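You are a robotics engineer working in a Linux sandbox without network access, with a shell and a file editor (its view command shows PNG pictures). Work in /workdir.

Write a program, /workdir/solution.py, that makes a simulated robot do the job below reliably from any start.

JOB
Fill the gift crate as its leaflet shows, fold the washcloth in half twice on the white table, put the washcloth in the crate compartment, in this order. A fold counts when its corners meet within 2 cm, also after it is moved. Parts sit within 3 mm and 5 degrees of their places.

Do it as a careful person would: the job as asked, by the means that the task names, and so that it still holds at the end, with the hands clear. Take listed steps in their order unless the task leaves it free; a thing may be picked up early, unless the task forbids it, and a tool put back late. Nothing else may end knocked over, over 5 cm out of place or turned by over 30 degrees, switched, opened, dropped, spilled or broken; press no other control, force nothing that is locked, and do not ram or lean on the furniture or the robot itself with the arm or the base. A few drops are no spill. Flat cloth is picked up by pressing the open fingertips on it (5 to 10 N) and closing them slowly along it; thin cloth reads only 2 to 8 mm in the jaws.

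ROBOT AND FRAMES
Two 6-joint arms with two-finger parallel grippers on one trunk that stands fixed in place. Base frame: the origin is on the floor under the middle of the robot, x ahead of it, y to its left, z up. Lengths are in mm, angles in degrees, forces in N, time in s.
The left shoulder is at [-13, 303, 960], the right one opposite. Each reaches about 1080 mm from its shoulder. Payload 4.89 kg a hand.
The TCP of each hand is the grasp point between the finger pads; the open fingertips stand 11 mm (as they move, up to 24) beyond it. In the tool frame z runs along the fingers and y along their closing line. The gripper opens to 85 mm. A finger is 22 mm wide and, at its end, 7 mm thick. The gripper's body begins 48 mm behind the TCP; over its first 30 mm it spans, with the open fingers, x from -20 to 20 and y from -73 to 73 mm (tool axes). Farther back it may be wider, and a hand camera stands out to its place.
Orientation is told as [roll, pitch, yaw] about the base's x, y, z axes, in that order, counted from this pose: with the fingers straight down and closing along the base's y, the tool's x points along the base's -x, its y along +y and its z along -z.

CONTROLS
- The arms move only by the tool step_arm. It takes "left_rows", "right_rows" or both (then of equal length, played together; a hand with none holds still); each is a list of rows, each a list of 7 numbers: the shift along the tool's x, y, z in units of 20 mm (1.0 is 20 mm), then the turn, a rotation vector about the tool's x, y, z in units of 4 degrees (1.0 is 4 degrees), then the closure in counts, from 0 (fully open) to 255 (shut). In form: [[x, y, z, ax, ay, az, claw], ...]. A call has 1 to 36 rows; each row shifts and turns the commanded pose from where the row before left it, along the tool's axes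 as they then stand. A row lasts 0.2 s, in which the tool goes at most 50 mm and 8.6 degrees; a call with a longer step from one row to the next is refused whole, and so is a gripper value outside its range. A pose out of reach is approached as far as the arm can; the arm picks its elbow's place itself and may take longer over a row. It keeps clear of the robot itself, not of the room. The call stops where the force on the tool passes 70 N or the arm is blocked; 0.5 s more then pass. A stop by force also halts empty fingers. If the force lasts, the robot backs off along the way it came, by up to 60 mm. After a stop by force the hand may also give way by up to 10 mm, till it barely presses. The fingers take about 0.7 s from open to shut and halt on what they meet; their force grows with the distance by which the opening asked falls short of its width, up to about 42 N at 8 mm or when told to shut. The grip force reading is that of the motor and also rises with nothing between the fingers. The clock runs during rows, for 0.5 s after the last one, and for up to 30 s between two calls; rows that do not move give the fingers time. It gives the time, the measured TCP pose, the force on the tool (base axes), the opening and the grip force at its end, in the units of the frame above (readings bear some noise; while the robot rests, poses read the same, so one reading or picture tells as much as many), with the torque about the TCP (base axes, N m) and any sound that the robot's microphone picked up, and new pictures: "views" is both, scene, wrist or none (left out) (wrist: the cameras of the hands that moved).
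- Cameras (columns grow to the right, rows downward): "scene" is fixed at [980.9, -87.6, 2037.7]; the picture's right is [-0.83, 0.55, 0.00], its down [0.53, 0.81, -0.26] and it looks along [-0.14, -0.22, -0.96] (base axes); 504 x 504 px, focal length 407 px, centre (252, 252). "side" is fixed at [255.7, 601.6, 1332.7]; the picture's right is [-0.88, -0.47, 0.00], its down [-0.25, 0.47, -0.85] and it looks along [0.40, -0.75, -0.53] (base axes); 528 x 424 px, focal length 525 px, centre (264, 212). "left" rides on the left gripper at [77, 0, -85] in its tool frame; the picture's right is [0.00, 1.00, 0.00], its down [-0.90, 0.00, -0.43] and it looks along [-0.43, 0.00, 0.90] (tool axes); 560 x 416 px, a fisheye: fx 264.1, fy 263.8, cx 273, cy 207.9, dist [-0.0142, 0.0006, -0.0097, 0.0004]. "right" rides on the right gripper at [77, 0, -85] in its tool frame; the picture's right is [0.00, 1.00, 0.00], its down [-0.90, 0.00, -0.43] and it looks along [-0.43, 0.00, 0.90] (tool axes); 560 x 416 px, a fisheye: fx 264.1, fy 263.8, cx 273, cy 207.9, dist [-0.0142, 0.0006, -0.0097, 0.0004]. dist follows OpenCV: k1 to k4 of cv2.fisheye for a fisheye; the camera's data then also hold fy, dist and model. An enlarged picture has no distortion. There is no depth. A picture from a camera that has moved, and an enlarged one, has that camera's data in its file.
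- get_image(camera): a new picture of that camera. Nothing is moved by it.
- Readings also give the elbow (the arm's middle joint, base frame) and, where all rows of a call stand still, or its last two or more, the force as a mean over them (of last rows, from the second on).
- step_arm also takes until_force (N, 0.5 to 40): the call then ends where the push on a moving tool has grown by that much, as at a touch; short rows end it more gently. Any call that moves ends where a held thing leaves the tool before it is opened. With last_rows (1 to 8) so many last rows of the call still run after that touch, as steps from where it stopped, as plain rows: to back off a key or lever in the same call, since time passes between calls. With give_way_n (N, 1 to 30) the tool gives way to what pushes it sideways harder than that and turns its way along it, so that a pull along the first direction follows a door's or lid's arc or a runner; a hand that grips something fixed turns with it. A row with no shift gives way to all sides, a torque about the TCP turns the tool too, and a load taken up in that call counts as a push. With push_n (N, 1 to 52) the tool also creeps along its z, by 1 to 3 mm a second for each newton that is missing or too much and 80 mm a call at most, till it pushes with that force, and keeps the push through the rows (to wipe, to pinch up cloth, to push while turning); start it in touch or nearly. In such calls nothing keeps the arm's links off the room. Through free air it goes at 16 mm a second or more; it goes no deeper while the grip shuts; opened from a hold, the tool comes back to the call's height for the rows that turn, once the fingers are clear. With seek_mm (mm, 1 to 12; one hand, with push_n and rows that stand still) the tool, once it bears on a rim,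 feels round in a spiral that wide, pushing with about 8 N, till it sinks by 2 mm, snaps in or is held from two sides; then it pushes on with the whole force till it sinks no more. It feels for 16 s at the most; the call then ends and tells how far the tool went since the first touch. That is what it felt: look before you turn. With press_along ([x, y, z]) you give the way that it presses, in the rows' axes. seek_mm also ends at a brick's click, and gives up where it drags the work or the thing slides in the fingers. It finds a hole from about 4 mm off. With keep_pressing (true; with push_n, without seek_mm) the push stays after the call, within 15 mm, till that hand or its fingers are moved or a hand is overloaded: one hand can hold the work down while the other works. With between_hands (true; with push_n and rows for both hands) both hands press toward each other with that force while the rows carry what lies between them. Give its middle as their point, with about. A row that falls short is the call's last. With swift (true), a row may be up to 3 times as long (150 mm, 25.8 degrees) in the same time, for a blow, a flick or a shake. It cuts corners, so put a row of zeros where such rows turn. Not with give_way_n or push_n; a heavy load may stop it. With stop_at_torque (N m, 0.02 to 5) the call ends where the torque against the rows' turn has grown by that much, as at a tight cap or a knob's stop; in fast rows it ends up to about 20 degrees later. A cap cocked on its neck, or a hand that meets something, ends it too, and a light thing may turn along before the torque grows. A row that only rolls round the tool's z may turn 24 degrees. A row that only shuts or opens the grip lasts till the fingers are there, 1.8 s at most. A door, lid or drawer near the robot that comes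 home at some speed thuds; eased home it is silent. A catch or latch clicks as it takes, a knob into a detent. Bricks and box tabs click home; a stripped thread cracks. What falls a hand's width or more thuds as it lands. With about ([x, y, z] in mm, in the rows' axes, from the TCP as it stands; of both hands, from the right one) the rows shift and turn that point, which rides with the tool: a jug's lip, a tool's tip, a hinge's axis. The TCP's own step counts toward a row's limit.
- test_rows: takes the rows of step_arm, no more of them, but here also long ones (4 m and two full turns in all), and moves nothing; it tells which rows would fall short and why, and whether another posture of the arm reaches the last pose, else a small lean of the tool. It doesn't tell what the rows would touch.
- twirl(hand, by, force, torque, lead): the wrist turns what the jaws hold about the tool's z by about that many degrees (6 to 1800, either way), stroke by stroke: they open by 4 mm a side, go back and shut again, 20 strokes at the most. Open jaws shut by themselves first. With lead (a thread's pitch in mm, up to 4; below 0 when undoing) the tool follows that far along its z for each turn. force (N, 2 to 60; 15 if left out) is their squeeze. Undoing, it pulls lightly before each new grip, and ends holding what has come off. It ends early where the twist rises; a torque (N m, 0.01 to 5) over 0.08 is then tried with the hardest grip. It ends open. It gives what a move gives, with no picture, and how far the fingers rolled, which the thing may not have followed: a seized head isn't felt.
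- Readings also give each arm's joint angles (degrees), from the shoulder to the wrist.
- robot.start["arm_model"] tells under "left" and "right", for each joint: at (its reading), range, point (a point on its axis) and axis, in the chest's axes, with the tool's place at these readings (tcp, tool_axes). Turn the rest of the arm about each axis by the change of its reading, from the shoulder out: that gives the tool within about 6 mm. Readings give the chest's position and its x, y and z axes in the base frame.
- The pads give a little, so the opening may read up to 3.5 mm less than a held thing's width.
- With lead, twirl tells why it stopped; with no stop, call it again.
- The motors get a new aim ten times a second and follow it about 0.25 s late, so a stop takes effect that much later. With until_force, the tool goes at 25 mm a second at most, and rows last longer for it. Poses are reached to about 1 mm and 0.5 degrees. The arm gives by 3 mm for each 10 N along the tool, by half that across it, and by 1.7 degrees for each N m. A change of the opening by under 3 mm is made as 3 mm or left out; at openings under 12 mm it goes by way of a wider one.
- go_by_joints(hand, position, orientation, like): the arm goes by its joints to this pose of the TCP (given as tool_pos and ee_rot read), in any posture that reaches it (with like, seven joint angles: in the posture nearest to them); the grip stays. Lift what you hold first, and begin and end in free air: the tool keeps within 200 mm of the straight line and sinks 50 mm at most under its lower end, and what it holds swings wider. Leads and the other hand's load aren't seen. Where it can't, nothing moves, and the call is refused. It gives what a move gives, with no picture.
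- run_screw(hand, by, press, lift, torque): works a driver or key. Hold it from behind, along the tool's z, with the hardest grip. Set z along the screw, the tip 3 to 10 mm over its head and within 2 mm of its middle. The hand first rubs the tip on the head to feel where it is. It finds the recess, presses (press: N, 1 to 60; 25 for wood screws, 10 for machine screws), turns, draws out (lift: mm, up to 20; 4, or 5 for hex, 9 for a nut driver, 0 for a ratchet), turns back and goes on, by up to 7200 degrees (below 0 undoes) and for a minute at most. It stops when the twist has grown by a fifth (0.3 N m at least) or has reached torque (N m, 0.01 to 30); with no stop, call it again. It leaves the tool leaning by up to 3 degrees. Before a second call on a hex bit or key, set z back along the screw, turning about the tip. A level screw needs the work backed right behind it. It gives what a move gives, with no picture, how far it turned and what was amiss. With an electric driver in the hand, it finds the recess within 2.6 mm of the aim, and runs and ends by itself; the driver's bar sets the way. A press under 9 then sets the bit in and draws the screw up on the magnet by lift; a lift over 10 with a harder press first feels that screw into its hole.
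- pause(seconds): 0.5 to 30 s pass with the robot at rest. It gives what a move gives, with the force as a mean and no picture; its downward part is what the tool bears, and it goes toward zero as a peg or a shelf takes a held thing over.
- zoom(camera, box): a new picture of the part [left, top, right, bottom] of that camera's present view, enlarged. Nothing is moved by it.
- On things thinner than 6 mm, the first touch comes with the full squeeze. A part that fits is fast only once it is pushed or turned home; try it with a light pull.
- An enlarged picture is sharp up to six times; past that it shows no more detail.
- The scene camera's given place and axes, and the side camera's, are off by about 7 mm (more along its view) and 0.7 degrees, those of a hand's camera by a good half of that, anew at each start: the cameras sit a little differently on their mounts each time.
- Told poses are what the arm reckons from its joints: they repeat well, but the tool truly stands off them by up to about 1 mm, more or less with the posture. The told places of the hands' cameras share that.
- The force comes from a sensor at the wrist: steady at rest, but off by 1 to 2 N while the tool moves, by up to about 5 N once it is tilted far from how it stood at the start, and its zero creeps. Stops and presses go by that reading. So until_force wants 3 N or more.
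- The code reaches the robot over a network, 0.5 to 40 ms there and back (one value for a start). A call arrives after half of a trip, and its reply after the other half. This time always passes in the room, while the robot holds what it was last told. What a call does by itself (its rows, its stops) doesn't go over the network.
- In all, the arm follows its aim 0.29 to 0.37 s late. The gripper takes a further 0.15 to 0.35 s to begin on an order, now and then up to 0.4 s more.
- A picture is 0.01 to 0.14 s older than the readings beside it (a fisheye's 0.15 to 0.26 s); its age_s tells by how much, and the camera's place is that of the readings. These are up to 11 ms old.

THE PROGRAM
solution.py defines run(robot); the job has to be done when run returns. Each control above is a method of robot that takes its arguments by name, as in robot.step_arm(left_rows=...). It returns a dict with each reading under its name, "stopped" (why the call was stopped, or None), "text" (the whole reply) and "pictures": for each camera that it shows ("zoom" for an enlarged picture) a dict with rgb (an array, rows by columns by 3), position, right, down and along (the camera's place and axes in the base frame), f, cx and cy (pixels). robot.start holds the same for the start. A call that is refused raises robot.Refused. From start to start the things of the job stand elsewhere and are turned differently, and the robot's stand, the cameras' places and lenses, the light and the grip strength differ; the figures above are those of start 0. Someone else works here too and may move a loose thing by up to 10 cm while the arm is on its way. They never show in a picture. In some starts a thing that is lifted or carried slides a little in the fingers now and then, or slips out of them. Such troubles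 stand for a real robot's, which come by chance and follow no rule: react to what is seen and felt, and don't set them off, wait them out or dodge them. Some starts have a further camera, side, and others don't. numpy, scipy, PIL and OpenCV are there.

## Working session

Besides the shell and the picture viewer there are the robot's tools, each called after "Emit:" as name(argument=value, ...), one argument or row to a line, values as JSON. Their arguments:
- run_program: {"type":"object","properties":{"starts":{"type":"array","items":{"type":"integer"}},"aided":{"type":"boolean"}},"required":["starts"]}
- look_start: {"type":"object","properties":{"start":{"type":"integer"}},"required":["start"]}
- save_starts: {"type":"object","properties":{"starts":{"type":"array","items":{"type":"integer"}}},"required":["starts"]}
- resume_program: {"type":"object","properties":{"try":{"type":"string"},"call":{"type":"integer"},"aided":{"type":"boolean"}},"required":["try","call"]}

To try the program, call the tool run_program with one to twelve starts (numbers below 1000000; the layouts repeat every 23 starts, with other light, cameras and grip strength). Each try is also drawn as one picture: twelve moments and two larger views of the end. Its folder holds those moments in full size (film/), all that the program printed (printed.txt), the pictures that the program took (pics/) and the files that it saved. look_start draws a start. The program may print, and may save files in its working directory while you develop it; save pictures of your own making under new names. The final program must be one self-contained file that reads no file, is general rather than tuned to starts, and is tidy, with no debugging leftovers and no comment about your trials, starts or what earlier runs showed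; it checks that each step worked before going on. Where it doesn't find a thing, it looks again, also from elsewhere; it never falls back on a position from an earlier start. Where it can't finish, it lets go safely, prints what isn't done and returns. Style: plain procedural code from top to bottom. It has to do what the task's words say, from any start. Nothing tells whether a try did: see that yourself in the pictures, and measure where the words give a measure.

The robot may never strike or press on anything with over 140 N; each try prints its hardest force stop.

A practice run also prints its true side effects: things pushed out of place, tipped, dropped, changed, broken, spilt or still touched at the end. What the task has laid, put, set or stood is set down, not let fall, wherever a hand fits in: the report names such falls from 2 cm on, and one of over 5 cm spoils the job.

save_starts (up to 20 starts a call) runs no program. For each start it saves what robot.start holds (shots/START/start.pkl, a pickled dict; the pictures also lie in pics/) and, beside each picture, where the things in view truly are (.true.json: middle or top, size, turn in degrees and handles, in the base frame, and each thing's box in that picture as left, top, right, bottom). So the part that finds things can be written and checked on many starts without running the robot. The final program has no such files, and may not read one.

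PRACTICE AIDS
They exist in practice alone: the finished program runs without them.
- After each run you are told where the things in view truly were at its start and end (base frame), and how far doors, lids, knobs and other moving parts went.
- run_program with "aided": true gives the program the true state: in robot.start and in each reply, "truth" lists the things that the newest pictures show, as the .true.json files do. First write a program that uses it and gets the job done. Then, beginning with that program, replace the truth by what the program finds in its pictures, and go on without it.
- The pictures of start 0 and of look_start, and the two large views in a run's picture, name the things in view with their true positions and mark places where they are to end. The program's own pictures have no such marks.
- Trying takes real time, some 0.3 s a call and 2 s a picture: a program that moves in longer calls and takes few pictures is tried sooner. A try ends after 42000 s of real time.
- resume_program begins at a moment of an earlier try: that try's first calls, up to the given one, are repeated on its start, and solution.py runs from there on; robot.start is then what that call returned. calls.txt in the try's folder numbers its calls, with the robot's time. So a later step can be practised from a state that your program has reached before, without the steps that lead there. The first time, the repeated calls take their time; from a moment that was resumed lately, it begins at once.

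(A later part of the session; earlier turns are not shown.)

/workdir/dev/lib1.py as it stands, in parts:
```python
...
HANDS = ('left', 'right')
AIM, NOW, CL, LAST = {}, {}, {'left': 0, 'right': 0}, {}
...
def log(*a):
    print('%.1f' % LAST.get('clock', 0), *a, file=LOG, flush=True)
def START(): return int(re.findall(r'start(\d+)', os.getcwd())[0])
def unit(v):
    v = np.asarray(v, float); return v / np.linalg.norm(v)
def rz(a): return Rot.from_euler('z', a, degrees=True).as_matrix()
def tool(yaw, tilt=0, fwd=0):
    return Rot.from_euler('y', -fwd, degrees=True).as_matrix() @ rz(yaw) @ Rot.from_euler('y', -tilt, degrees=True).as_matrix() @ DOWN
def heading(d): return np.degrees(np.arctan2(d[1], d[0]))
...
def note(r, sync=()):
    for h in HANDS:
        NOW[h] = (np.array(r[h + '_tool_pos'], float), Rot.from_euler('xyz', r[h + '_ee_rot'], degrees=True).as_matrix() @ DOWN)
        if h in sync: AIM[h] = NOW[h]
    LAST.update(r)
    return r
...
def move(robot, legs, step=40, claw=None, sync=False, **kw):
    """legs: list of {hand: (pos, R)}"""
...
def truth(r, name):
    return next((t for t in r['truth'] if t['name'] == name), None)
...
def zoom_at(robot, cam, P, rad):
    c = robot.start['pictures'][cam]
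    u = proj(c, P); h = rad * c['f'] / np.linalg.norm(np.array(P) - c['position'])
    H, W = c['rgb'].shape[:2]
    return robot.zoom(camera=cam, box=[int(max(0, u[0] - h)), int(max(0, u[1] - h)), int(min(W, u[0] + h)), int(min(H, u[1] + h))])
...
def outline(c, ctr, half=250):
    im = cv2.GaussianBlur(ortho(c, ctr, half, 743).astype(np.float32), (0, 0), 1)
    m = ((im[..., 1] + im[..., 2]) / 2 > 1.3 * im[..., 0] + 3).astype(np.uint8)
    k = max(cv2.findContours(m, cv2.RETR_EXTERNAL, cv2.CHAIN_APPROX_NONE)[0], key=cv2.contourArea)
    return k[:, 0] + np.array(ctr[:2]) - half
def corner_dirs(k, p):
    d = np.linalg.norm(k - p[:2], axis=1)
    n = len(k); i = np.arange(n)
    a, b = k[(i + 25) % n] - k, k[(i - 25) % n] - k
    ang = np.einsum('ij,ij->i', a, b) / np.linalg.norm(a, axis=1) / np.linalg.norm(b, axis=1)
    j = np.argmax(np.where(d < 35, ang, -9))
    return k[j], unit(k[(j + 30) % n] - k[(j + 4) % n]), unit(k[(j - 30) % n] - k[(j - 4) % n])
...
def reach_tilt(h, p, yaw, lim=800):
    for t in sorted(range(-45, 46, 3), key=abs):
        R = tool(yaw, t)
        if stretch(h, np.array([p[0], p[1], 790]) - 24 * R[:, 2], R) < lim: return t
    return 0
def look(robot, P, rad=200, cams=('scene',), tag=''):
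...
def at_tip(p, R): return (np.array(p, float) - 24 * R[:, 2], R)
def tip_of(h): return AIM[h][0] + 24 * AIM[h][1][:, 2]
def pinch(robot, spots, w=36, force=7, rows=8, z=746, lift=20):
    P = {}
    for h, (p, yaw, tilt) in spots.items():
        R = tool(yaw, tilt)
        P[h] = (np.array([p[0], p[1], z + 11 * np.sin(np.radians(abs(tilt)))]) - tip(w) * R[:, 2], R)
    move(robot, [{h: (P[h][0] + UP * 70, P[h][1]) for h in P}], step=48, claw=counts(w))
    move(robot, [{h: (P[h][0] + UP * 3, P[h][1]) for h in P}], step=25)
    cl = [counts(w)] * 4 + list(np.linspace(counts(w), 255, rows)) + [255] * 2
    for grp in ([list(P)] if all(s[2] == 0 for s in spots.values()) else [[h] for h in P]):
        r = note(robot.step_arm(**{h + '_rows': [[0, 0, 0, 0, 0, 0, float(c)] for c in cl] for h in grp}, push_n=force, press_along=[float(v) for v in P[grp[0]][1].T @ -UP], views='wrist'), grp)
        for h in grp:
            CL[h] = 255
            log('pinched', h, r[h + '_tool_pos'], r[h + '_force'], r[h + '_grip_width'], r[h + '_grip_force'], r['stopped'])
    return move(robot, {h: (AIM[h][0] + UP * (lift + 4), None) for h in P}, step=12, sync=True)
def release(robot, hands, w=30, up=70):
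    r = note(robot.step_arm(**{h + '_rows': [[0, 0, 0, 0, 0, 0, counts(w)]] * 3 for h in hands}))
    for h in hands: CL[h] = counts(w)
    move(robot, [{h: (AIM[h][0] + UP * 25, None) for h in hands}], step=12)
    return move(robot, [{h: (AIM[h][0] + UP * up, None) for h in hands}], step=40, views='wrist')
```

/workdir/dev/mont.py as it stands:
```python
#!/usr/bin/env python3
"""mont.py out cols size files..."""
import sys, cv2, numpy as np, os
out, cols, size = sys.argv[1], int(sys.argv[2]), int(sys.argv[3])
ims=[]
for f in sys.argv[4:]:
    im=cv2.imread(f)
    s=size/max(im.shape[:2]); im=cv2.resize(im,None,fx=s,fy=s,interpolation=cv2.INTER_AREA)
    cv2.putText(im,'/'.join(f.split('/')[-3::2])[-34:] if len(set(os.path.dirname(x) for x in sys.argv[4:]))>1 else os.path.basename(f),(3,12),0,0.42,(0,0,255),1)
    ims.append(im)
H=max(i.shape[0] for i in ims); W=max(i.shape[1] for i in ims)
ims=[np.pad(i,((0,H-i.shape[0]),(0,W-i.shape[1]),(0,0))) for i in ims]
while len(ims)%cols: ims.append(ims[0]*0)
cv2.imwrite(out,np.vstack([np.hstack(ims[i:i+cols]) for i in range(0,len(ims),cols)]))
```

View /workdir/pics/a.png

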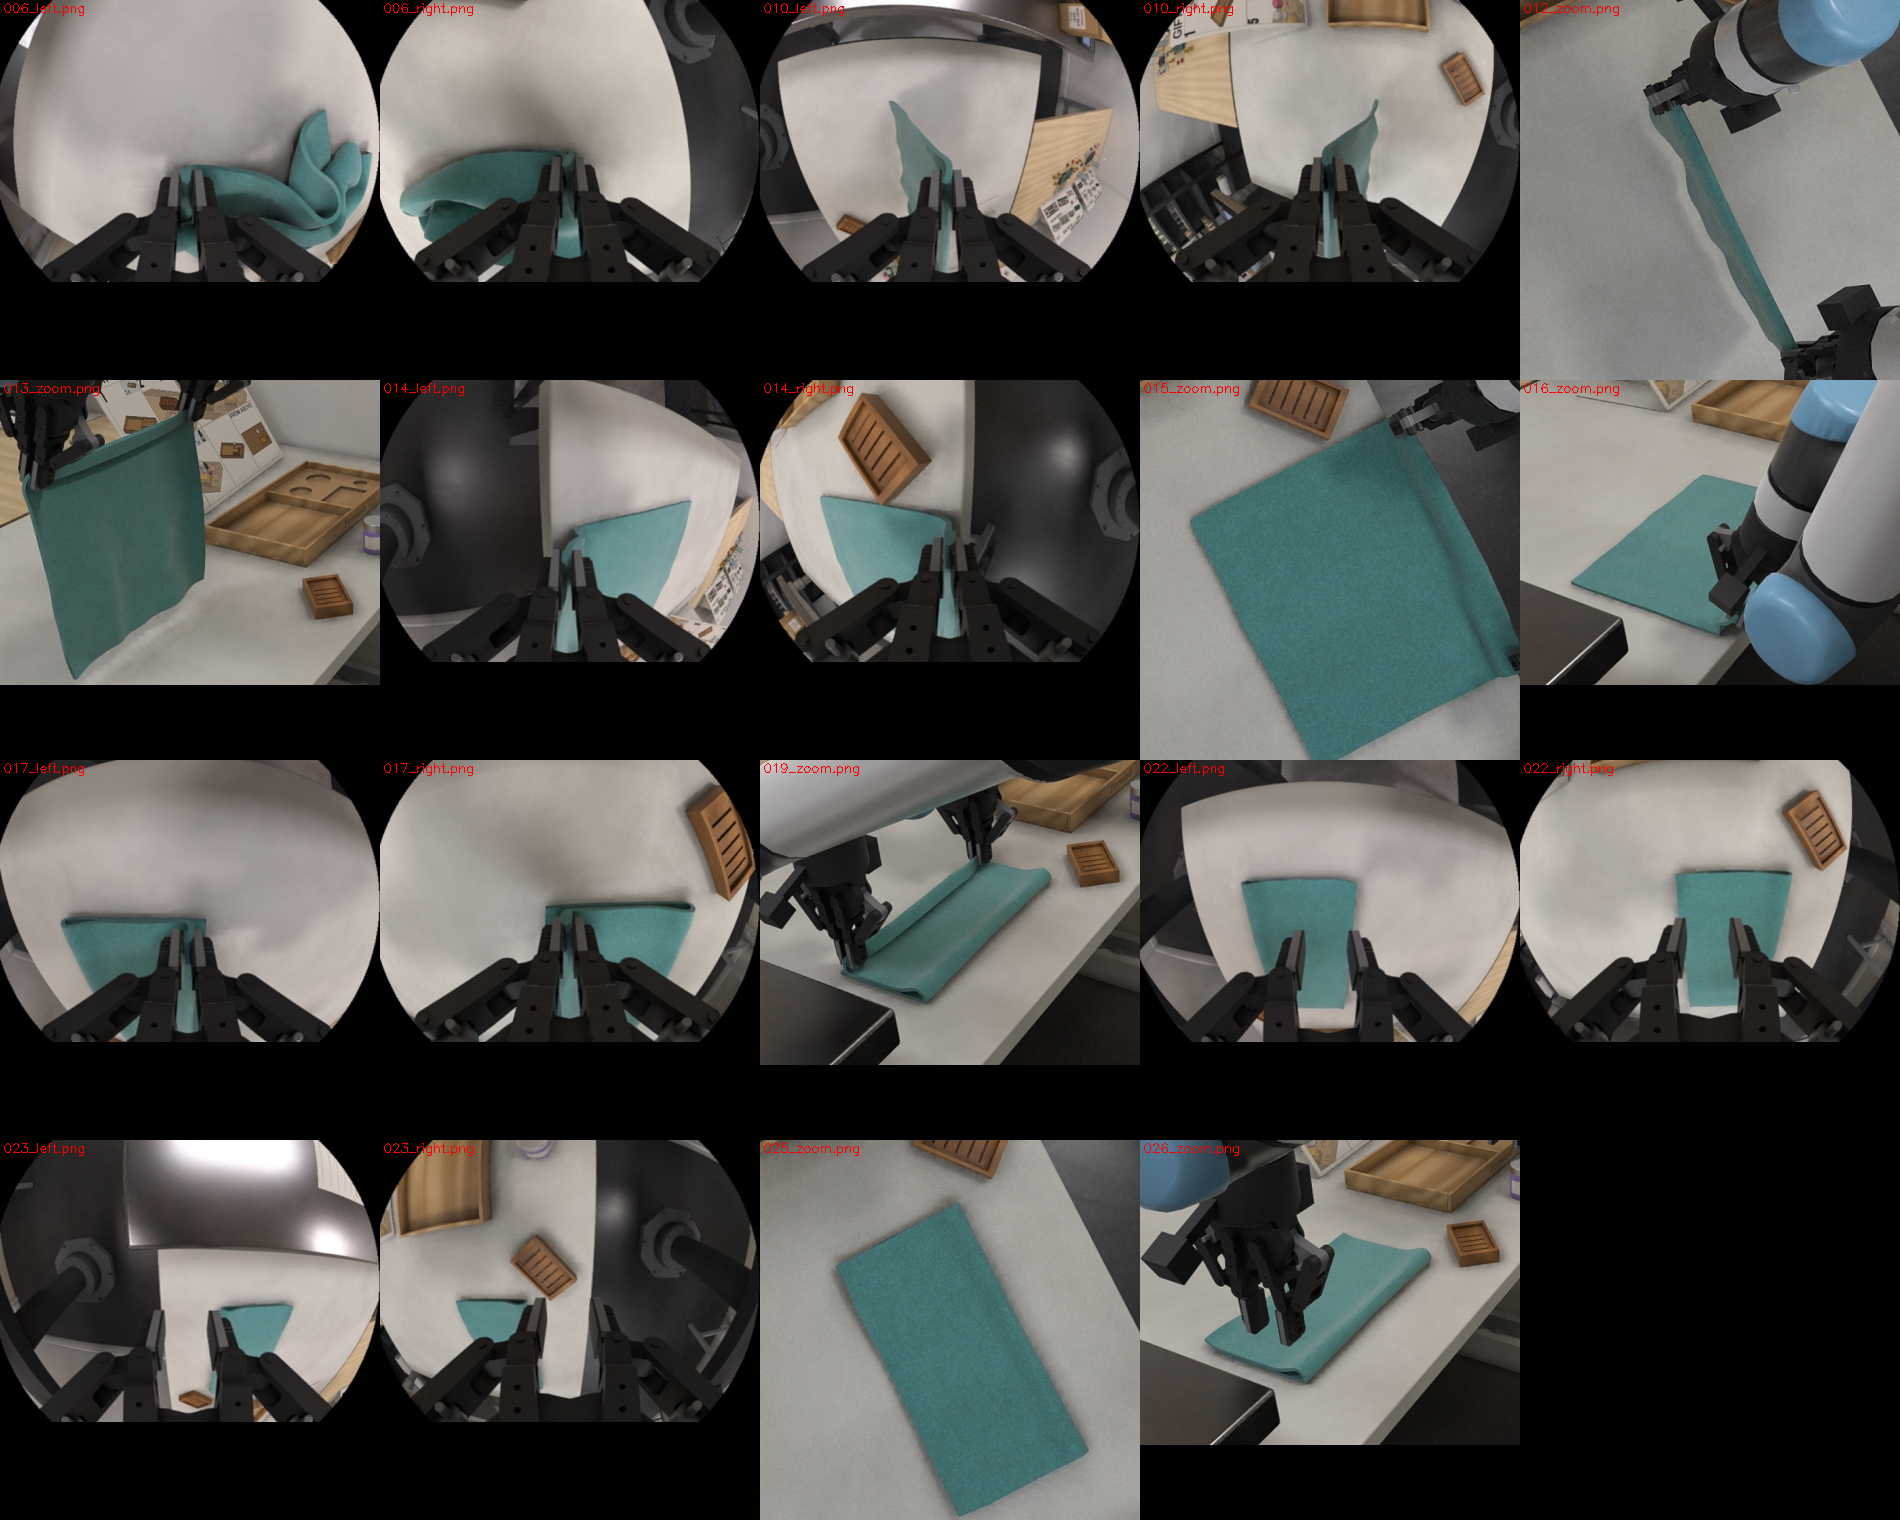

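```bash
cd /workdir/dev; sed -i 's/+ \[255\] \* 2$/+ [255] * 4/' lib1.py; cat > e5.py <<'EOF'
def run(robot):
    note(robot.start, HANDS)
    V = {0: dict(yc=10, rows=8, w2=46, i2=18, T='edge', w3=66, rt=0), 1: dict(yc=0, rows=4, w2=56, i2=22, T='edge', w3=80, rt=15), 5: dict(yc=100, rows=8, w2=56, i2=22, T='crease', w3=66, rt=21),
         7: dict(yc=90, rows=4, w2=46, i2=18, T='corner', w3=66, rt=15), 8: dict(yc=100, rows=8, w2=66, i2=28, T='edge', w3=56, rt=15), 11: dict(yc=60, rows=4, w2=46, i2=14, T='edge', w3=66, rt=0),
         10: dict(yc=100, rows=6, w2=56, i2=26, T='corner', w3=80, rt=15), 23: dict(yc=10, rows=2, w2=56, i2=22, T='crease', w3=50, rt=0)}[START()]
    log(V)
    t = truth(robot.start, 'washcloth'); own = np.array(t['own_corners'])
    x0 = truth(robot.start, 'white table')['top'][0] - 350
    comp = np.array(truth(robot.start, 'crate compartment')['top'])
    k = outline(zoom_at(robot, 'scene', t['centre'], 200)['pictures']['zoom'], t['centre'])
    spots = {}
    for h, i, j in (('left', 3, 2), ('right', 2, 3)):
        _, a, b = corner_dirs(k, own[i])
        if a @ (own[j] - own[i])[:2] < b @ (own[j] - own[i])[:2]: a, b = b, a
        n = unit(b - a * (a @ b))
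        p = own[i][:2] + a * 15 + n * 17
        yaw = heading(a)
        if h == 'left' and yaw > 90: yaw -= 360
        spots[h] = (p, yaw, reach_tilt(h, p, yaw) if h == 'left' else V['rt'])
    log(spots)
    move(robot, {h: ([spots[h][0][0] - 60, spots[h][0][1] + (60 if h == 'left' else -120), 950], tool(spots[h][1] / 2)) for h in HANDS}, step=48)
    pinch(robot, spots, 44, rows=V['rows'])
    yc = V['yc']; SG = {'left': 1, 'right': -1}
    def both(x, z, d, fwd): return {h: at_tip([x, yc + SG[h] * d / 2, z], tool(-90 * SG[h], 0, fwd)) for h in HANDS}
    move(robot, [{h: (AIM[h][0] + [-20, 0, 120], None) for h in HANDS}, both(x0 + 220, 1015, 225, 25)], step=35)
    r = move(robot, both(x0 + 220, 1015, 275, 25), step=3, until_force=3)
    d = tip_of('left')[1] - tip_of('right')[1]; log('taut', d)
    look(robot, [x0 + 230, yc, 900], tag='hang')
    d -= 4
    move(robot, [both(x0 + 190, 975, d, 25), both(x0 + 30, 790, d, 25), both(x0 - 20, 765, d, 25)], step=25, views='wrist')
    own = look(robot, [x0 + 120, yc, 750], tag='laid')
    mid = (own[0] + own[1]) / 2; L = mid[0] - 39 - (x0 - 20)
    yc0 = yc
    legs = []
    for f, z, fw in ((0.3, 0.3 * L, 15), (0.6, 0.46 * L, 5), (0.85, 0.25 * L, 5)):
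        yc = yc0 + f * (mid[1] - yc0); legs.append(both(x0 - 20 + f * L, 745 + z, d, fw))
    e = unit(own[0] - own[1])
    end = {h: at_tip([*(mid + SG[h] * d / 2 * e)[:2] - [39, 0], 755], tool(-90 * SG[h], 0, 5)) for h in HANDS}
    move(robot, legs + [end], step=20, views='wrist')
    release(robot, HANDS)
    move(robot, {'left': ([x0 + 120, yc + 130, 900], tool(0)), 'right': ([x0 + 100, yc - 260, 950], tool(0))}, step=48, views='wrist')
    own = look(robot, [x0 + 170, yc, 750], tag='fold1')
    log('ERR1', own[3] - own[0], own[2] - own[1])
    A, B = (own[0] + own[3]) / 2, (own[1] + own[2]) / 2
    e = unit((A - B)[:2]); f = np.array([e[1], -e[0]])
    a, b = A[:2] - 68 * f, B[:2] - 68 * f
    yaw = heading(f); w = V['w2']; tab = V['i2'] + w / 2
    p, q = a - e * V['i2'], b + e * tab
    tl = max(reach_tilt('left', p, yaw), reach_tilt('left', q, yaw), 0)
    log('tilt', tl)
    pinch(robot, {'left': (p, yaw, tl)}, w, z=750, rows=V['rows'])
    look(robot, [*p, 750], 120, cams=('side',), tag='pinch2')
    L = np.linalg.norm(q - p); R = tool(yaw, tl)
    move(robot, [{'left': at_tip([*(p + (q - p) * s), z], R)} for s, z in ((0.3, 745 + 0.33 * L), (0.6, 745 + 0.46 * L))], step=20, views='wrist')
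    look(robot, [x0 + 170, yc, 780], cams=('side',), tag='mid2')
    move(robot, [{'left': at_tip([*(p + (q - p) * s), z], R)} for s, z in ((0.85, 755 + 0.25 * L), (1, 764))], step=20, views='wrist')
    look(robot, [x0 + 170, yc, 750], cams=('side',), tag='over2')
    release(robot, ['left'], 40)
    move(robot, {'left': ([x0 - 50, yc + 250, 1000], tool(0))}, step=48)
    own = look(robot, [x0 + 170, yc - 70, 750], 120, cams=('scene', 'side'), tag='fold2')
    log('ERR2', (own - own[1]).astype(int).tolist())
    C = own.mean(0)[:2]; w = V['w3']; ins = w / 2 - 5
    mid = C - 68 * f + 66 * e
    if V['T'] == 'edge': p, yw, out = C - 68 * f + e * ins, yaw, -e
    elif V['T'] == 'crease': p, yw, out = C - 68 * f + e * (130 - ins), yaw, e
    else: p, yw, out = C + unit(e - f) * ins, yaw + 45, unit(f - e)
    tl = reach_tilt('right', p, yw)
    pinch(robot, {'right': (p, yw, tl)}, w, z=758, rows=V['rows'])
    look(robot, [*p, 750], 120, cams=('side',), tag='pinch3')
    ext = 90 if V['T'] == 'corner' else 66
    hang = 2 * ext - (w - 5)
    move(robot, [{'right': (AIM['right'][0] + [*(-out * 30), 60], None)}, {'right': (AIM['right'][0] + [*(-out * 60), hang + 50], None)}], step=20, views='wrist')
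    look(robot, tip_of('right'), 150, cams=('side',), tag='hang3')
    turn = {'edge': -90, 'crease': 90, 'corner': -90}[V['T']] - yaw
    out = rz(turn)[:2, :2] @ out; R = tool(yw + turn, 0)
    q = comp[:2] + out * (ext - (w - 5))
    far = comp[:2] - out * (ext - 10)
    move(robot, [{'right': at_tip([*(far + out * 20), 746 + hang + 70], R)}], step=30)
    move(robot, [{'right': at_tip([*(far + out * 10), 746 + hang + 5], R)}, {'right': at_tip([*(far + (q - far) * 0.7), 746 + hang * 0.7], R)}, {'right': at_tip([*q, 764], R)}], step=12, views='wrist')
    look(robot, comp, 150, cams=('side',), tag='in')
    release(robot, ['right'], 50)
    move(robot, {'right': ([x0 - 50, comp[1] - 100, 1000], tool(0))}, step=48)
    own = look(robot, comp, 150, cams=('scene', 'side'), tag='end')
    log('ERR3', (own - own[1]).astype(int).tolist())
EOF
cat lib1.py e5.py > ../solution.py
```

```text
(no output)
```

Emit:
run_program(
  starts=[0,1,5,7,8,10,11,23],
  aided=true,
)

```text
start 0: the program ran to its end; ended at 92 s after 48 calls; force stops 0; side effects: none; picture: runs/007_start0/film.png
truly, at the start (base frame, mm): bamboo soap dish middle [684.0, -185.0, 750.0], turned 104.0 degrees; honey soap middle [850.0, -731.0, 752.0], turned -32.0 degrees; bath salts jar middle [703.0, -341.0, 768.0], turned 4.0 degrees; pink bath tablet middle [732.0, -722.0, 752.0], turned -116.0 degrees; bath oil vial middle [708.0, -474.0, 772.0], turned 135.0 degrees; washcloth middle [859.0, -31.0, 758.0], its own corners [[918.0, 10.0, 743.0], [956.0, -85.0, 743.0], [727.0, -36.0, 743.0], [871.0, 104.0, 743.0]], 36% lying open; white table top [980.0, -272.0, 740.0], turned -90.0 degrees; crate compartment top [875.0, -388.0, 746.0], turned -90.0 degrees
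truly, at the end (base frame, mm): bamboo soap dish middle [684.0, -185.0, 750.0], turned 104.0 degrees; honey soap middle [850.0, -731.0, 752.0], turned -32.0 degrees; bath salts jar middle [703.0, -341.0, 768.0], turned 4.0 degrees; pink bath tablet middle [732.0, -722.0, 752.0], turned -116.0 degrees; bath oil vial middle [708.0, -474.0, 772.0], turned 135.0 degrees; washcloth middle [895.0, -389.0, 764.0], its own corners [[938.0, -485.0, 770.0], [869.0, -443.0, 749.0], [821.0, -447.0, 754.0], [812.0, -432.0, 752.0]], 28% lying open; white table top [980.0, -272.0, 740.0], turned -90.0 degrees; crate compartment top [875.0, -387.0, 746.0], turned -90.0 degrees; batch card middle [790.0, 390.0, 890.0], turned -87.0 degrees; gift crate middle [875.0, -467.0, 757.0], turned -90.0 degrees

start 1: the program ran to its end; ended at 91 s after 49 calls; force stops 0; side effects: none; picture: runs/007_start1/film.png
truly, at the start (base frame, mm): bamboo soap dish middle [736.0, -215.0, 750.0], turned -86.0 degrees; honey soap middle [703.0, -386.0, 752.0], turned -83.0 degrees; bath salts jar middle [862.0, -731.0, 768.0], turned 65.0 degrees; pink bath tablet middle [744.0, -728.0, 752.0], turned 180.0 degrees; bath oil vial middle [688.0, -492.0, 772.0], turned 118.0 degrees; washcloth middle [779.0, 17.0, 756.0], its own corners [[854.0, 31.0, 745.0], [850.0, -79.0, 743.0], [650.0, 73.0, 743.0], [846.0, 132.0, 744.0]], 39% lying open; white table top [980.0, -272.0, 740.0], turned -90.0 degrees; crate compartment top [875.0, -388.0, 746.0], turned -90.0 degrees; gift crate middle [875.0, -467.0, 757.0], turned -90.0 degrees
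truly, at the end (base frame, mm): bamboo soap dish middle [736.0, -215.0, 750.0], turned -86.0 degrees; honey soap middle [703.0, -386.0, 752.0], turned -83.0 degrees; bath salts jar middle [862.0, -731.0, 768.0], turned 65.0 degrees; pink bath tablet middle [744.0, -728.0, 752.0], turned 180.0 degrees; bath oil vial middle [688.0, -492.0, 772.0], turned 118.0 degrees; washcloth middle [891.0, -388.0, 764.0], its own corners [[837.0, -459.0, 769.0], [838.0, -437.0, 749.0], [842.0, -450.0, 756.0], [814.0, -444.0, 749.0]], 25% lying open; white table top [980.0, -272.0, 740.0], turned -90.0 degrees; crate compartment top [875.0, -388.0, 746.0], turned -90.0 degrees; batch card middle [790.0, 390.0, 890.0], turned -87.0 degrees; gift crate middle [875.0, -467.0, 757.0], turned -90.0 degrees

start 5: the program ran to its end; ended at 94 s after 49 calls; force stops 0; side effects: none; picture: runs/007_start5/film.png
truly, at the start (base frame, mm): bamboo soap dish middle [764.0, -178.0, 750.0], turned -118.0 degrees; honey soap middle [771.0, -320.0, 752.0], turned -83.0 degrees; bath salts jar middle [773.0, -431.0, 768.0], turned 150.0 degrees; pink bath tablet middle [834.0, -576.0, 752.0], turned -141.0 degrees; bath oil vial middle [705.0, -284.0, 772.0], turned 5.0 degrees; washcloth middle [844.0, 84.0, 757.0], its own corners [[926.0, 101.0, 743.0], [926.0, -1.0, 743.0], [718.0, 132.0, 743.0], [895.0, 196.0, 744.0]], 36% lying open; white table top [1030.0, -122.0, 740.0], turned -90.0 degrees; crate compartment top [925.0, -238.0, 746.0], turned -90.0 degrees; gift crate middle [925.0, -317.0, 757.0], turned -90.0 degrees
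truly, at the end (base frame, mm): bamboo soap dish middle [764.0, -178.0, 750.0], turned -118.0 degrees; honey soap middle [771.0, -320.0, 752.0], turned -83.0 degrees; bath salts jar middle [773.0, -431.0, 768.0], turned 150.0 degrees; pink bath tablet middle [834.0, -576.0, 752.0], turned -141.0 degrees; bath oil vial middle [705.0, -284.0, 772.0], turned 5.0 degrees; washcloth middle [903.0, -123.0, 767.0], its own corners [[891.0, -202.0, 749.0], [874.0, -53.0, 743.0], [894.0, -39.0, 743.0], [852.0, -160.0, 773.0]], 31% lying open; white table top [1030.0, -122.0, 740.0], turned -90.0 degrees; crate compartment top [925.0, -238.0, 746.0], turned -90.0 degrees; batch card middle [840.0, 540.0, 890.0], turned -87.0 degrees; gift crate middle [925.0, -317.0, 757.0], turned -90.0 degrees

start 7: the program ran to its end; ended at 81 s after 49 calls; force stops 0; side effects: none; picture: runs/007_start7/film.png
truly, at the start (base frame, mm): bamboo soap dish middle [710.0, -274.0, 750.0], turned -67.0 degrees; honey soap middle [707.0, -393.0, 752.0], turned 112.0 degrees; bath salts jar middle [705.0, -115.0, 768.0], turned 9.0 degrees; pink bath tablet middle [909.0, -632.0, 752.0], turned -88.0 degrees; bath oil vial middle [679.0, -479.0, 772.0], turned -107.0 degrees; washcloth middle [850.0, 43.0, 757.0], its own corners [[935.0, 75.0, 744.0], [955.0, -14.0, 743.0], [706.0, 34.0, 743.0], [869.0, 176.0, 744.0]], 42% lying open; white table top [980.0, -172.0, 740.0], turned -90.0 degrees; crate compartment top [875.0, -288.0, 746.0], turned -90.0 degrees; gift crate middle [875.0, -367.0, 757.0], turned -90.0 degrees
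truly, at the end (base frame, mm): bamboo soap dish middle [710.0, -274.0, 750.0], turned -67.0 degrees; honey soap middle [707.0, -393.0, 752.0], turned 112.0 degrees; bath salts jar middle [705.0, -115.0, 768.0], turned 9.0 degrees; pink bath tablet middle [909.0, -632.0, 752.0], turned -88.0 degrees; bath oil vial middle [679.0, -479.0, 772.0], turned -107.0 degrees; washcloth middle [894.0, -279.0, 760.0], its own corners [[825.0, -340.0, 768.0], [929.0, -367.0, 749.0], [841.0, -342.0, 749.0], [833.0, -322.0, 749.0]], 30% lying open; white table top [980.0, -172.0, 740.0], turned -90.0 degrees; crate compartment top [875.0, -288.0, 746.0], turned -90.0 degrees; batch card middle [790.0, 490.0, 890.0], turned -87.0 degrees; gift crate middle [875.0, -367.0, 757.0], turned -90.0 degrees

start 8: the program ran to its end; ended at 93 s after 49 calls; force stops 0; side effects: none; picture: runs/007_start8/film.png
truly, at the start (base frame, mm): bamboo soap dish middle [696.0, -109.0, 750.0], turned 131.0 degrees; honey soap middle [775.0, -635.0, 752.0], turned -77.0 degrees; bath salts jar middle [702.0, -294.0, 768.0], turned -76.0 degrees; pink bath tablet middle [715.0, -498.0, 752.0], turned -92.0 degrees; bath oil vial middle [730.0, -439.0, 772.0], turned -80.0 degrees; washcloth middle [835.0, 79.0, 757.0], its own corners [[912.0, 131.0, 746.0], [951.0, 40.0, 743.0], [694.0, 50.0, 743.0], [818.0, 208.0, 744.0]], 39% lying open; white table top [980.0, -172.0, 740.0], turned -90.0 degrees; crate compartment top [875.0, -288.0, 746.0], turned -90.0 degrees; gift crate middle [875.0, -367.0, 757.0], turned -90.0 degrees
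truly, at the end (base frame, mm): bamboo soap dish middle [696.0, -109.0, 750.0], turned 131.0 degrees; honey soap middle [775.0, -635.0, 752.0], turned -77.0 degrees; bath salts jar middle [702.0, -294.0, 768.0], turned -76.0 degrees; pink bath tablet middle [715.0, -498.0, 752.0], turned -92.0 degrees; bath oil vial middle [730.0, -439.0, 772.0], turned -80.0 degrees; washcloth middle [906.0, -269.0, 765.0], its own corners [[865.0, -358.0, 750.0], [842.0, -261.0, 749.0], [926.0, -323.0, 762.0], [837.0, -335.0, 749.0]], 25% lying open; white table top [980.0, -172.0, 740.0], turned -90.0 degrees; crate compartment top [875.0, -288.0, 746.0], turned -90.0 degrees; batch card middle [790.0, 490.0, 890.0], turned -87.0 degrees; gift crate middle [875.0, -367.0, 757.0], turned -90.0 degrees

start 10: the program ran to its end; ended at 94 s after 49 calls; force stops 0; side effects: none; picture: runs/007_start10/film.png
truly, at the start (base frame, mm): bamboo soap dish middle [747.0, -120.0, 750.0], turned 70.0 degrees; honey soap middle [697.0, -323.0, 752.0], turned -118.0 degrees; bath salts jar middle [713.0, -663.0, 768.0], turned 114.0 degrees; pink bath tablet middle [681.0, -581.0, 752.0], turned -63.0 degrees; bath oil vial middle [711.0, -515.0, 772.0], turned -73.0 degrees; washcloth middle [888.0, 36.0, 758.0], its own corners [[974.0, 62.0, 747.0], [992.0, -8.0, 754.0], [752.0, 20.0, 744.0], [916.0, 152.0, 744.0]], 36% lying open; white table top [980.0, -172.0, 740.0], turned -90.0 degrees; crate compartment top [875.0, -288.0, 746.0], turned -90.0 degrees; batch card middle [790.0, 490.0, 890.0], turned -87.0 degrees
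truly, at the end (base frame, mm): bamboo soap dish middle [747.0, -120.0, 750.0], turned 70.0 degrees; honey soap middle [697.0, -323.0, 752.0], turned -118.0 degrees; bath salts jar middle [713.0, -663.0, 768.0], turned 114.0 degrees; pink bath tablet middle [681.0, -581.0, 752.0], turned -63.0 degrees; bath oil vial middle [711.0, -515.0, 772.0], turned -73.0 degrees; washcloth middle [894.0, -276.0, 759.0], its own corners [[832.0, -324.0, 759.0], [841.0, -317.0, 749.0], [845.0, -331.0, 749.0], [811.0, -323.0, 749.0]], 28% lying open; white table top [980.0, -172.0, 740.0], turned -90.0 degrees; crate compartment top [875.0, -288.0, 746.0], turned -90.0 degrees; batch card middle [790.0, 490.0, 890.0], turned -87.0 degrees; gift crate middle [875.0, -367.0, 757.0], turned -90.0 degrees

start 11: the program ran to its end; ended at 81 s after 48 calls; force stops 0; side effects: none; picture: runs/007_start11/film.png
truly, at the start (base frame, mm): bamboo soap dish middle [712.0, -161.0, 750.0], turned 60.0 degrees; honey soap middle [726.0, -348.0, 752.0], turned 85.0 degrees; bath salts jar middle [710.0, -457.0, 768.0], turned 15.0 degrees; pink bath tablet middle [644.0, -447.0, 752.0], turned 179.0 degrees; bath oil vial middle [720.0, -634.0, 772.0], turned 53.0 degrees; washcloth middle [864.0, 34.0, 757.0], its own corners [[938.0, 84.0, 743.0], [978.0, -5.0, 743.0], [736.0, 22.0, 743.0], [834.0, 168.0, 743.0]], 37% lying open; white table top [980.0, -172.0, 740.0], turned -90.0 degrees; crate compartment top [875.0, -288.0, 746.0], turned -90.0 degrees; gift crate middle [875.0, -367.0, 757.0], turned -90.0 degrees
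truly, at the end (base frame, mm): bamboo soap dish middle [712.0, -161.0, 750.0], turned 60.0 degrees; honey soap middle [726.0, -348.0, 752.0], turned 85.0 degrees; bath salts jar middle [710.0, -457.0, 768.0], turned 15.0 degrees; pink bath tablet middle [644.0, -447.0, 752.0], turned 179.0 degrees; bath oil vial middle [720.0, -634.0, 772.0], turned 53.0 degrees; washcloth middle [767.0, 161.0, 754.0], its own corners [[828.0, 248.0, 743.0], [840.0, 26.0, 743.0], [734.0, 228.0, 743.0], [830.0, 241.0, 765.0]], 41% lying open; white table top [980.0, -172.0, 740.0], turned -90.0 degrees; crate compartment top [875.0, -288.0, 746.0], turned -90.0 degrees; batch card middle [790.0, 490.0, 890.0], turned -87.0 degrees; gift crate middle [875.0, -367.0, 757.0], turned -90.0 degrees

start 23: the program ran to its end; ended at 83 s after 48 calls; force stops 0; side effects: none; picture: runs/007_start23/film.png
truly, at the start (base frame, mm): bamboo soap dish middle [684.0, -185.0, 750.0], turned 104.0 degrees; honey soap middle [850.0, -731.0, 752.0], turned -32.0 degrees; bath salts jar middle [703.0, -341.0, 768.0], turned 4.0 degrees; pink bath tablet middle [732.0, -722.0, 752.0], turned -116.0 degrees; bath oil vial middle [708.0, -474.0, 772.0], turned 135.0 degrees; washcloth middle [859.0, -31.0, 758.0], its own corners [[918.0, 10.0, 743.0], [956.0, -85.0, 743.0], [727.0, -36.0, 743.0], [871.0, 104.0, 743.0]], 36% lying open; white table top [980.0, -272.0, 740.0], turned -90.0 degrees; crate compartment top [875.0, -388.0, 746.0], turned -90.0 degrees
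truly, at the end (base frame, mm): bamboo soap dish middle [684.0, -185.0, 750.0], turned 104.0 degrees; honey soap middle [850.0, -731.0, 752.0], turned -32.0 degrees; bath salts jar middle [703.0, -341.0, 768.0], turned 4.0 degrees; pink bath tablet middle [732.0, -722.0, 752.0], turned -116.0 degrees; bath oil vial middle [708.0, -474.0, 772.0], turned 135.0 degrees; washcloth middle [887.0, -390.0, 763.0], its own corners [[950.0, -315.0, 764.0], [904.0, -342.0, 749.0], [909.0, -322.0, 749.0], [956.0, -334.0, 750.0]], 27% lying open; white table top [980.0, -272.0, 740.0], turned -90.0 degrees; crate compartment top [875.0, -387.0, 746.0], turned -90.0 degrees; gift crate middle [875.0, -467.0, 757.0], turned -90.0 degrees
```

```bash
cd /workdir; for s in 0 1 5 7 8 10 11 23; do echo == $s; grep -E "^0.0 \{'yc|CLOTH (hang |fold2|hang3|end)|ERR|taut|pinched|!!" runs/007_start$s/log.txt | cut -c1-150; done
```

```text
== 0
0.0 {'yc': 10, 'rows': 8, 'w2': 46, 'i2': 18, 'T': 'edge', 'w3': 66, 'rt': 0}
17.5 pinched left [864.7, 82.1, 766.3] [0.0, -0.5, 6.2] 7.1 5.3 None
17.5 pinched right [749.7, -30.4, 767.4] [0.5, 0.7, 7.1] 6.1 5.3 None
25.3 taut 250.55055110340535
25.3    CLOTH hang [[836, 143, 772], [863, -126, 773], [849, -133, 1014], [848, 146, 1017]] open 0.08 top 1030.0 {}
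40.0 ERR1 [-2. -2. 13.] [-1. -1. 12.]
51.6 pinched left [772.8, 127.6, 769.0] [-0.4, -1.0, 7.3] 8.2 5.8 None
65.6    CLOTH fold2 [[883, 17, 747], [856, -114, 743], [856, -116, 749], [843, -122, 757]] open 0.34 top 782.0 {}
65.6 ERR2 [[27, 131, 4], [0, 0, 0], [0, -2, 6], [-13, -8, 14]]
73.6 pinched right [792.4, -59.3, 776.1] [0.1, -1.1, 7.1] 16.7 39.8 None
77.0    CLOTH hang3 [[884, 31, 857], [847, -27, 856], [851, -34, 872], [836, -43, 875]] open 0.17 top 921.0 {}
92.4    CLOTH end [[938, -485, 770], [869, -443, 749], [821, -447, 754], [812, -432, 752]] open 0.28 top 799.0 {}
92.4 ERR3 [[69, -42, 21], [0, 0, 0], [-48, -4, 5], [-57, 11, 3]]
== 1
0.0 {'yc': 0, 'rows': 4, 'w2': 56, 'i2': 22, 'T': 'edge', 'w3': 80, 'rt': 15}
13.2 pinched left [829.5, 116.6, 766.4] [0.7, -1.8, 7.2] 4.5 30.7 None
22.4 pinched right [667.2, 62.1, 767.4] [0.9, 1.0, 7.0] 7.3 10.1 None
29.7 taut 250.82867718481225
29.7    CLOTH hang [[835, 136, 771], [862, -137, 773], [850, -143, 1015], [848, 135, 1017]] open 0.09 top 1030.0 {}
44.2 ERR1 [-2.  1. 13.] [ 2.  3. 13.]
51.3 pinched left [770.0, 115.1, 769.2] [0.6, 0.8, 6.6] 11.5 29.6 None
63.9    CLOTH fold2 [[847, -125, 759], [844, -115, 743], [848, -112, 748], [843, -146, 743]] open 0.3 top 775.0 {}
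63.9 ERR2 [[3, -10, 16], [0, 0, 0], [4, 3, 5], [-1, -31, 0]]
73.6 pinched right [778.3, -93.2, 777.4] [0.1, -0.4, 7.5] 15.7 25.4 None
76.7    CLOTH hang3 [[837, -62, 889], [821, -73, 860], [837, -62, 875], [823, -80, 863]] open 0.13 top 916.0 {}
90.8    CLOTH end [[837, -459, 769], [838, -437, 749], [842, -450, 756], [814, -444, 749]] open 0.25 top 787.0 {}
90.8 ERR3 [[-1, -22, 20], [0, 0, 0], [4, -13, 7], [-24, -7, 0]]
== 5
0.0 {'yc': 100, 'rows': 8, 'w2': 56, 'i2': 22, 'T': 'crease', 'w3': 66, 'rt': 21}
18.7 pinched left [878.5, 179.6, 770.7] [-1.4, -0.1, 7.9] 7.2 4.3 None
28.5 pinched right [733.5, 120.6, 769.4] [-0.5, -0.7, 7.0] 7.2 4.2 None
35.1 taut 188.0896009438285
35.1    CLOTH hang [[895, 210, 747], [914, -16, 790], [892, 20, 1013], [820, 171, 979]] open 0.13 top 1030.0 {}
51.2 ERR1 [-139.  -94.   34.] [-63.  48.  11.]
58.2 pinched left [784.7, 172.0, 776.5] [1.2, 1.0, 7.7] 10.1 26.1 None
70.2    CLOTH fold2 [[836, 190, 743], [874, -56, 743], [847, -20, 760], [776, 26, 794]] open 0.35 top 806.0 {}
70.2 ERR2 [[-38, 246, 0], [0, 0, 0], [-27, 36, 17], [-98, 82, 51]]
79.3 pinched right [772.8, 137.4, 770.3] [0.5, -1.7, 6.7] 4.1 27.3 None
82.5    CLOTH hang3 [[774, 107, 821], [875, -53, 743], [857, -20, 763], [750, 50, 766]] open 0.27 top 894.0 {}
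85.9    !! ['right hand out of reach, approached as far as the arm can: row 12 (row 12: joint 3 at its end (1 is at the shoulder); short by 10.0 mm an
87.1    !! ['right hand out of reach, approached as far as the arm can: row 3 (row 3: joint 3 at its end (1 is at the shoulder); short by 11.0 mm and 
90.3    !! ['right hand out of reach, approached as far as the arm can: row 3 (row 3: joint 3 at its end (1 is at the shoulder); short by 9.0 mm and 0
91.1    !! ['right hand out of reach, approached as far as the arm can: row 1 (row 1: joint 3 at its end (1 is at the shoulder); short by 24.0 mm and 
93.8    CLOTH end [[891, -202, 749], [874, -53, 743], [894, -39, 743], [852, -160, 773]] open 0.31 top 817.0 {}
93.8 ERR3 [[17, -149, 6], [0, 0, 0], [20, 14, 0], [-22, -107, 30]]
== 7
0.0 {'yc': 90, 'rows': 4, 'w2': 46, 'i2': 18, 'T': 'corner', 'w3': 66, 'rt': 15}
11.8 pinched left [860.0, 155.6, 766.8] [-0.1, 0.3, 8.1] 4.3 36.4 None
16.0 pinched right [724.5, 32.4, 768.7] [1.2, 0.1, 6.2] 4.0 37.2 None
22.4 taut 245.832947491326
22.4    CLOTH hang [[857, 221, 770], [855, -51, 774], [848, -54, 1015], [848, 224, 1017]] open 0.08 top 1030.0 {}
36.7 ERR1 [ 0. -3. 13.] [ 4. -2. 13.]
43.8 pinched left [778.9, 203.2, 769.7] [0.7, -1.8, 7.5] 10.6 30.9 None
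56.0    CLOTH fold2 [[851, -50, 759], [849, -33, 743], [854, -35, 748], [850, -62, 750]] open 0.28 top 773.0 {}
56.0 ERR2 [[2, -17, 16], [0, 0, 0], [5, -2, 5], [1, -29, 7]]
63.7 pinched right [832.2, -25.0, 775.6] [-1.5, 1.1, 7.6] 7.9 35.4 None
67.4    CLOTH hang3 [[788, 12, 948], [890, -7, 763], [800, 22, 937], [797, -1, 926]] open 0.17 top 967.0 {}
81.1    CLOTH end [[825, -340, 768], [929, -367, 749], [841, -342, 749], [833, -322, 749]] open 0.3 top 806.0 {}
81.1 ERR3 [[-104, 27, 19], [0, 0, 0], [-88, 25, 0], [-96, 45, 0]]
== 8
0.0 {'yc': 100, 'rows': 8, 'w2': 66, 'i2': 28, 'T': 'edge', 'w3': 56, 'rt': 15}
17.1 pinched left [814.6, 184.7, 766.3] [1.1, -0.7, 7.3] 7.2 5.7 None
26.8 pinched right [714.1, 50.6, 768.0] [0.9, -1.2, 6.5] 6.4 8.5 None
33.0 taut 253.42094437768185
33.0    CLOTH hang [[848, 240, 772], [845, -33, 773], [848, -44, 1018], [848, 238, 1018]] open 0.07 top 1031.0 {}
47.5 ERR1 [-5. -2. 13.] [ 1.  1. 13.]
54.7 pinched left [771.7, 213.2, 769.3] [0.0, 2.2, 8.0] 11.2 27.8 None
67.4    CLOTH fold2 [[837, -14, 764], [839, -14, 743], [842, -13, 749], [826, -43, 749]] open 0.29 top 777.0 {}
67.4 ERR2 [[-2, 0, 21], [0, 0, 0], [3, 1, 6], [-13, -29, 6]]
74.8 pinched right [770.1, 4.1, 776.5] [-0.3, 0.5, 7.3] 11.2 28.0 None
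78.1    CLOTH hang3 [[835, 55, 931], [745, -24, 754], [826, 48, 873], [816, 23, 903]] open 0.15 top 939.0 {}
93.3    CLOTH end [[865, -358, 750], [842, -261, 749], [926, -323, 762], [837, -335, 749]] open 0.25 top 790.0 {}
93.3 ERR3 [[23, -97, 1], [0, 0, 0], [84, -62, 13], [-5, -74, 0]]
== 10
0.0 {'yc': 100, 'rows': 6, 'w2': 56, 'i2': 26, 'T': 'corner', 'w3': 80, 'rt': 15}
14.8 pinched left [904.0, 132.7, 766.9] [-1.0, -1.0, 7.2] 4.8 22.9 None
24.1 pinched right [771.9, 18.6, 767.0] [1.5, -0.7, 7.0] 6.5 14.2 None
31.6 taut 250.541729283773
31.6    CLOTH hang [[844, 235, 771], [841, -28, 774], [848, -41, 1019], [847, 237, 1017]] open 0.08 top 1031.0 {}
46.6 ERR1 [-1. -1. 13.] [ 3.  2. 13.]
55.3 pinched left [771.5, 210.4, 769.8] [-0.8, 1.8, 7.4] 13.7 25.0 None
67.6    CLOTH fold2 [[849, -26, 761], [846, -16, 743], [850, -15, 748], [843, -47, 743]] open 0.3 top 776.0 {}
67.6 ERR2 [[3, -10, 18], [0, 0, 0], [4, 1, 5], [-3, -31, 0]]
76.4 pinched right [823.0, -1.8, 774.7] [-1.9, 1.5, 6.5] 12.0 24.1 None
80.1    CLOTH hang3 [[783, 35, 939], [794, 37, 910], [792, 42, 924], [782, 15, 912]] open 0.14 top 960.0 {}
94.0    CLOTH end [[832, -324, 759], [841, -317, 749], [845, -331, 749], [811, -323, 749]] open 0.28 top 777.0 {}
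94.0 ERR3 [[-9, -7, 10], [0, 0, 0], [4, -14, 0], [-30, -6, 0]]
== 11
0.0 {'yc': 60, 'rows': 4, 'w2': 46, 'i2': 14, 'T': 'edge', 'w3': 66, 'rt': 0}
18.5 pinched left [835.3, 144.8, 767.1] [1.1, -0.4, 7.0] 6.5 9.3 None
18.5 pinched right [733.0, 44.5, 767.7] [0.3, 0.8, 7.1] 0.0 19.9 None
25.6 taut 275.0
25.6    CLOTH hang [[818, 228, 776], [865, 28, 743], [822, 247, 804], [849, 208, 1016]] open 0.26 top 1029.0 {}
40.4 ERR1 [-8. 32. 12.] [-83. 218.   0.]
47.2 pinched left [770.2, 272.8, 770.3] [0.9, -1.7, 6.8] 2.7 24.8 None
58.4    CLOTH fold2 [[828, 248, 743], [840, 26, 743], [734, 228, 743], [830, 241, 765]] open 0.41 top 791.0 {}
58.4 ERR2 [[-12, 222, 0], [0, 0, 0], [-106, 202, 0], [-10, 215, 22]]
61.0    !! ['right hand out of reach, approached as far as the arm can: row 9 (row 9: the arm would meet the other arm; short by 27.0 mm and 3.0 degre
61.8    !! ['right hand out of reach, approached as far as the arm can: row 1 (row 1: the arm would meet the other arm; short by 19.0 mm and 1.0 degre
62.7 pinched right [746.9, 215.6, 852.7] [0.9, 0.0, -0.2] 65.9 0.1 None
66.0    !! ['right hand out of reach, approached as far as the arm can: row 4 (row 4: joint 3 at its end (1 is at the shoulder); short by 8.0 mm and 0
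66.0    CLOTH hang3 [[828, 248, 743], [840, 26, 743], [734, 228, 743], [830, 241, 765]] open 0.41 top 791.0 {}
81.3    CLOTH end [[828, 248, 743], [840, 26, 743], [734, 228, 743], [830, 241, 765]] open 0.41 top 791.0 {}
81.3 ERR3 [[-12, 222, 0], [0, 0, 0], [-106, 202, 0], [-10, 215, 22]]
== 23
0.0 {'yc': 10, 'rows': 2, 'w2': 56, 'i2': 22, 'T': 'crease', 'w3': 50, 'rt': 0}
16.1 pinched left [865.2, 81.6, 767.1] [0.7, -1.7, 6.6] 7.3 6.7 None
16.1 pinched right [750.6, -30.1, 767.3] [1.6, -0.7, 7.2] 4.3 31.0 None
22.5 taut 251.2359697444811
22.5    CLOTH hang [[841, 146, 771], [862, -126, 773], [850, -132, 1015], [848, 148, 1017]] open 0.08 top 1030.0 {}
37.3 ERR1 [ 0. -1. 13.] [-3. -1. 13.]
45.5 pinched left [769.7, 124.6, 769.6] [1.1, -0.1, 7.4] 8.9 25.8 None
57.9    CLOTH fold2 [[847, -117, 760], [852, -100, 743], [850, -101, 748], [845, -140, 743]] open 0.3 top 772.0 {}
57.9 ERR2 [[-5, -17, 17], [0, 0, 0], [-2, -1, 5], [-7, -40, 0]]
65.1 pinched right [776.5, -9.8, 775.4] [0.2, -2.2, 7.2] 12.7 30.5 None
68.7    CLOTH hang3 [[857, -101, 835], [827, -65, 771], [842, -75, 814], [842, -93, 787]] open 0.13 top 929.0 {}
83.0    CLOTH end [[950, -315, 764], [904, -342, 749], [909, -322, 749], [956, -334, 750]] open 0.27 top 787.0 {}
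83.0 ERR3 [[46, 27, 15], [0, 0, 0], [5, 20, 0], [52, 8, 1]]
```

```bash
cd /workdir; ls runs/007_start1/pics/*.png | tail -n +12 | xargs -n1 basename | tr '\n' ' '; dev/mont.py pics/a.png 5 380 $(ls runs/007_start1/pics/*.png | tail -n 20)
```

```text
018_left.png 018_right.png 022_left.png 022_right.png 023_left.png 023_right.png 025_zoom.png 028_left.png 031_zoom.png 032_left.png 033_zoom.png 034_left.png 036_zoom.png 039_left.png 042_zoom.png 043_zoom.png 046_right.png 049_zoom.png 050_right.png 051_zoom.png 054_right.png 055_zoom.png 059_right.png 062_zoom.png 063_zoom.png 
```

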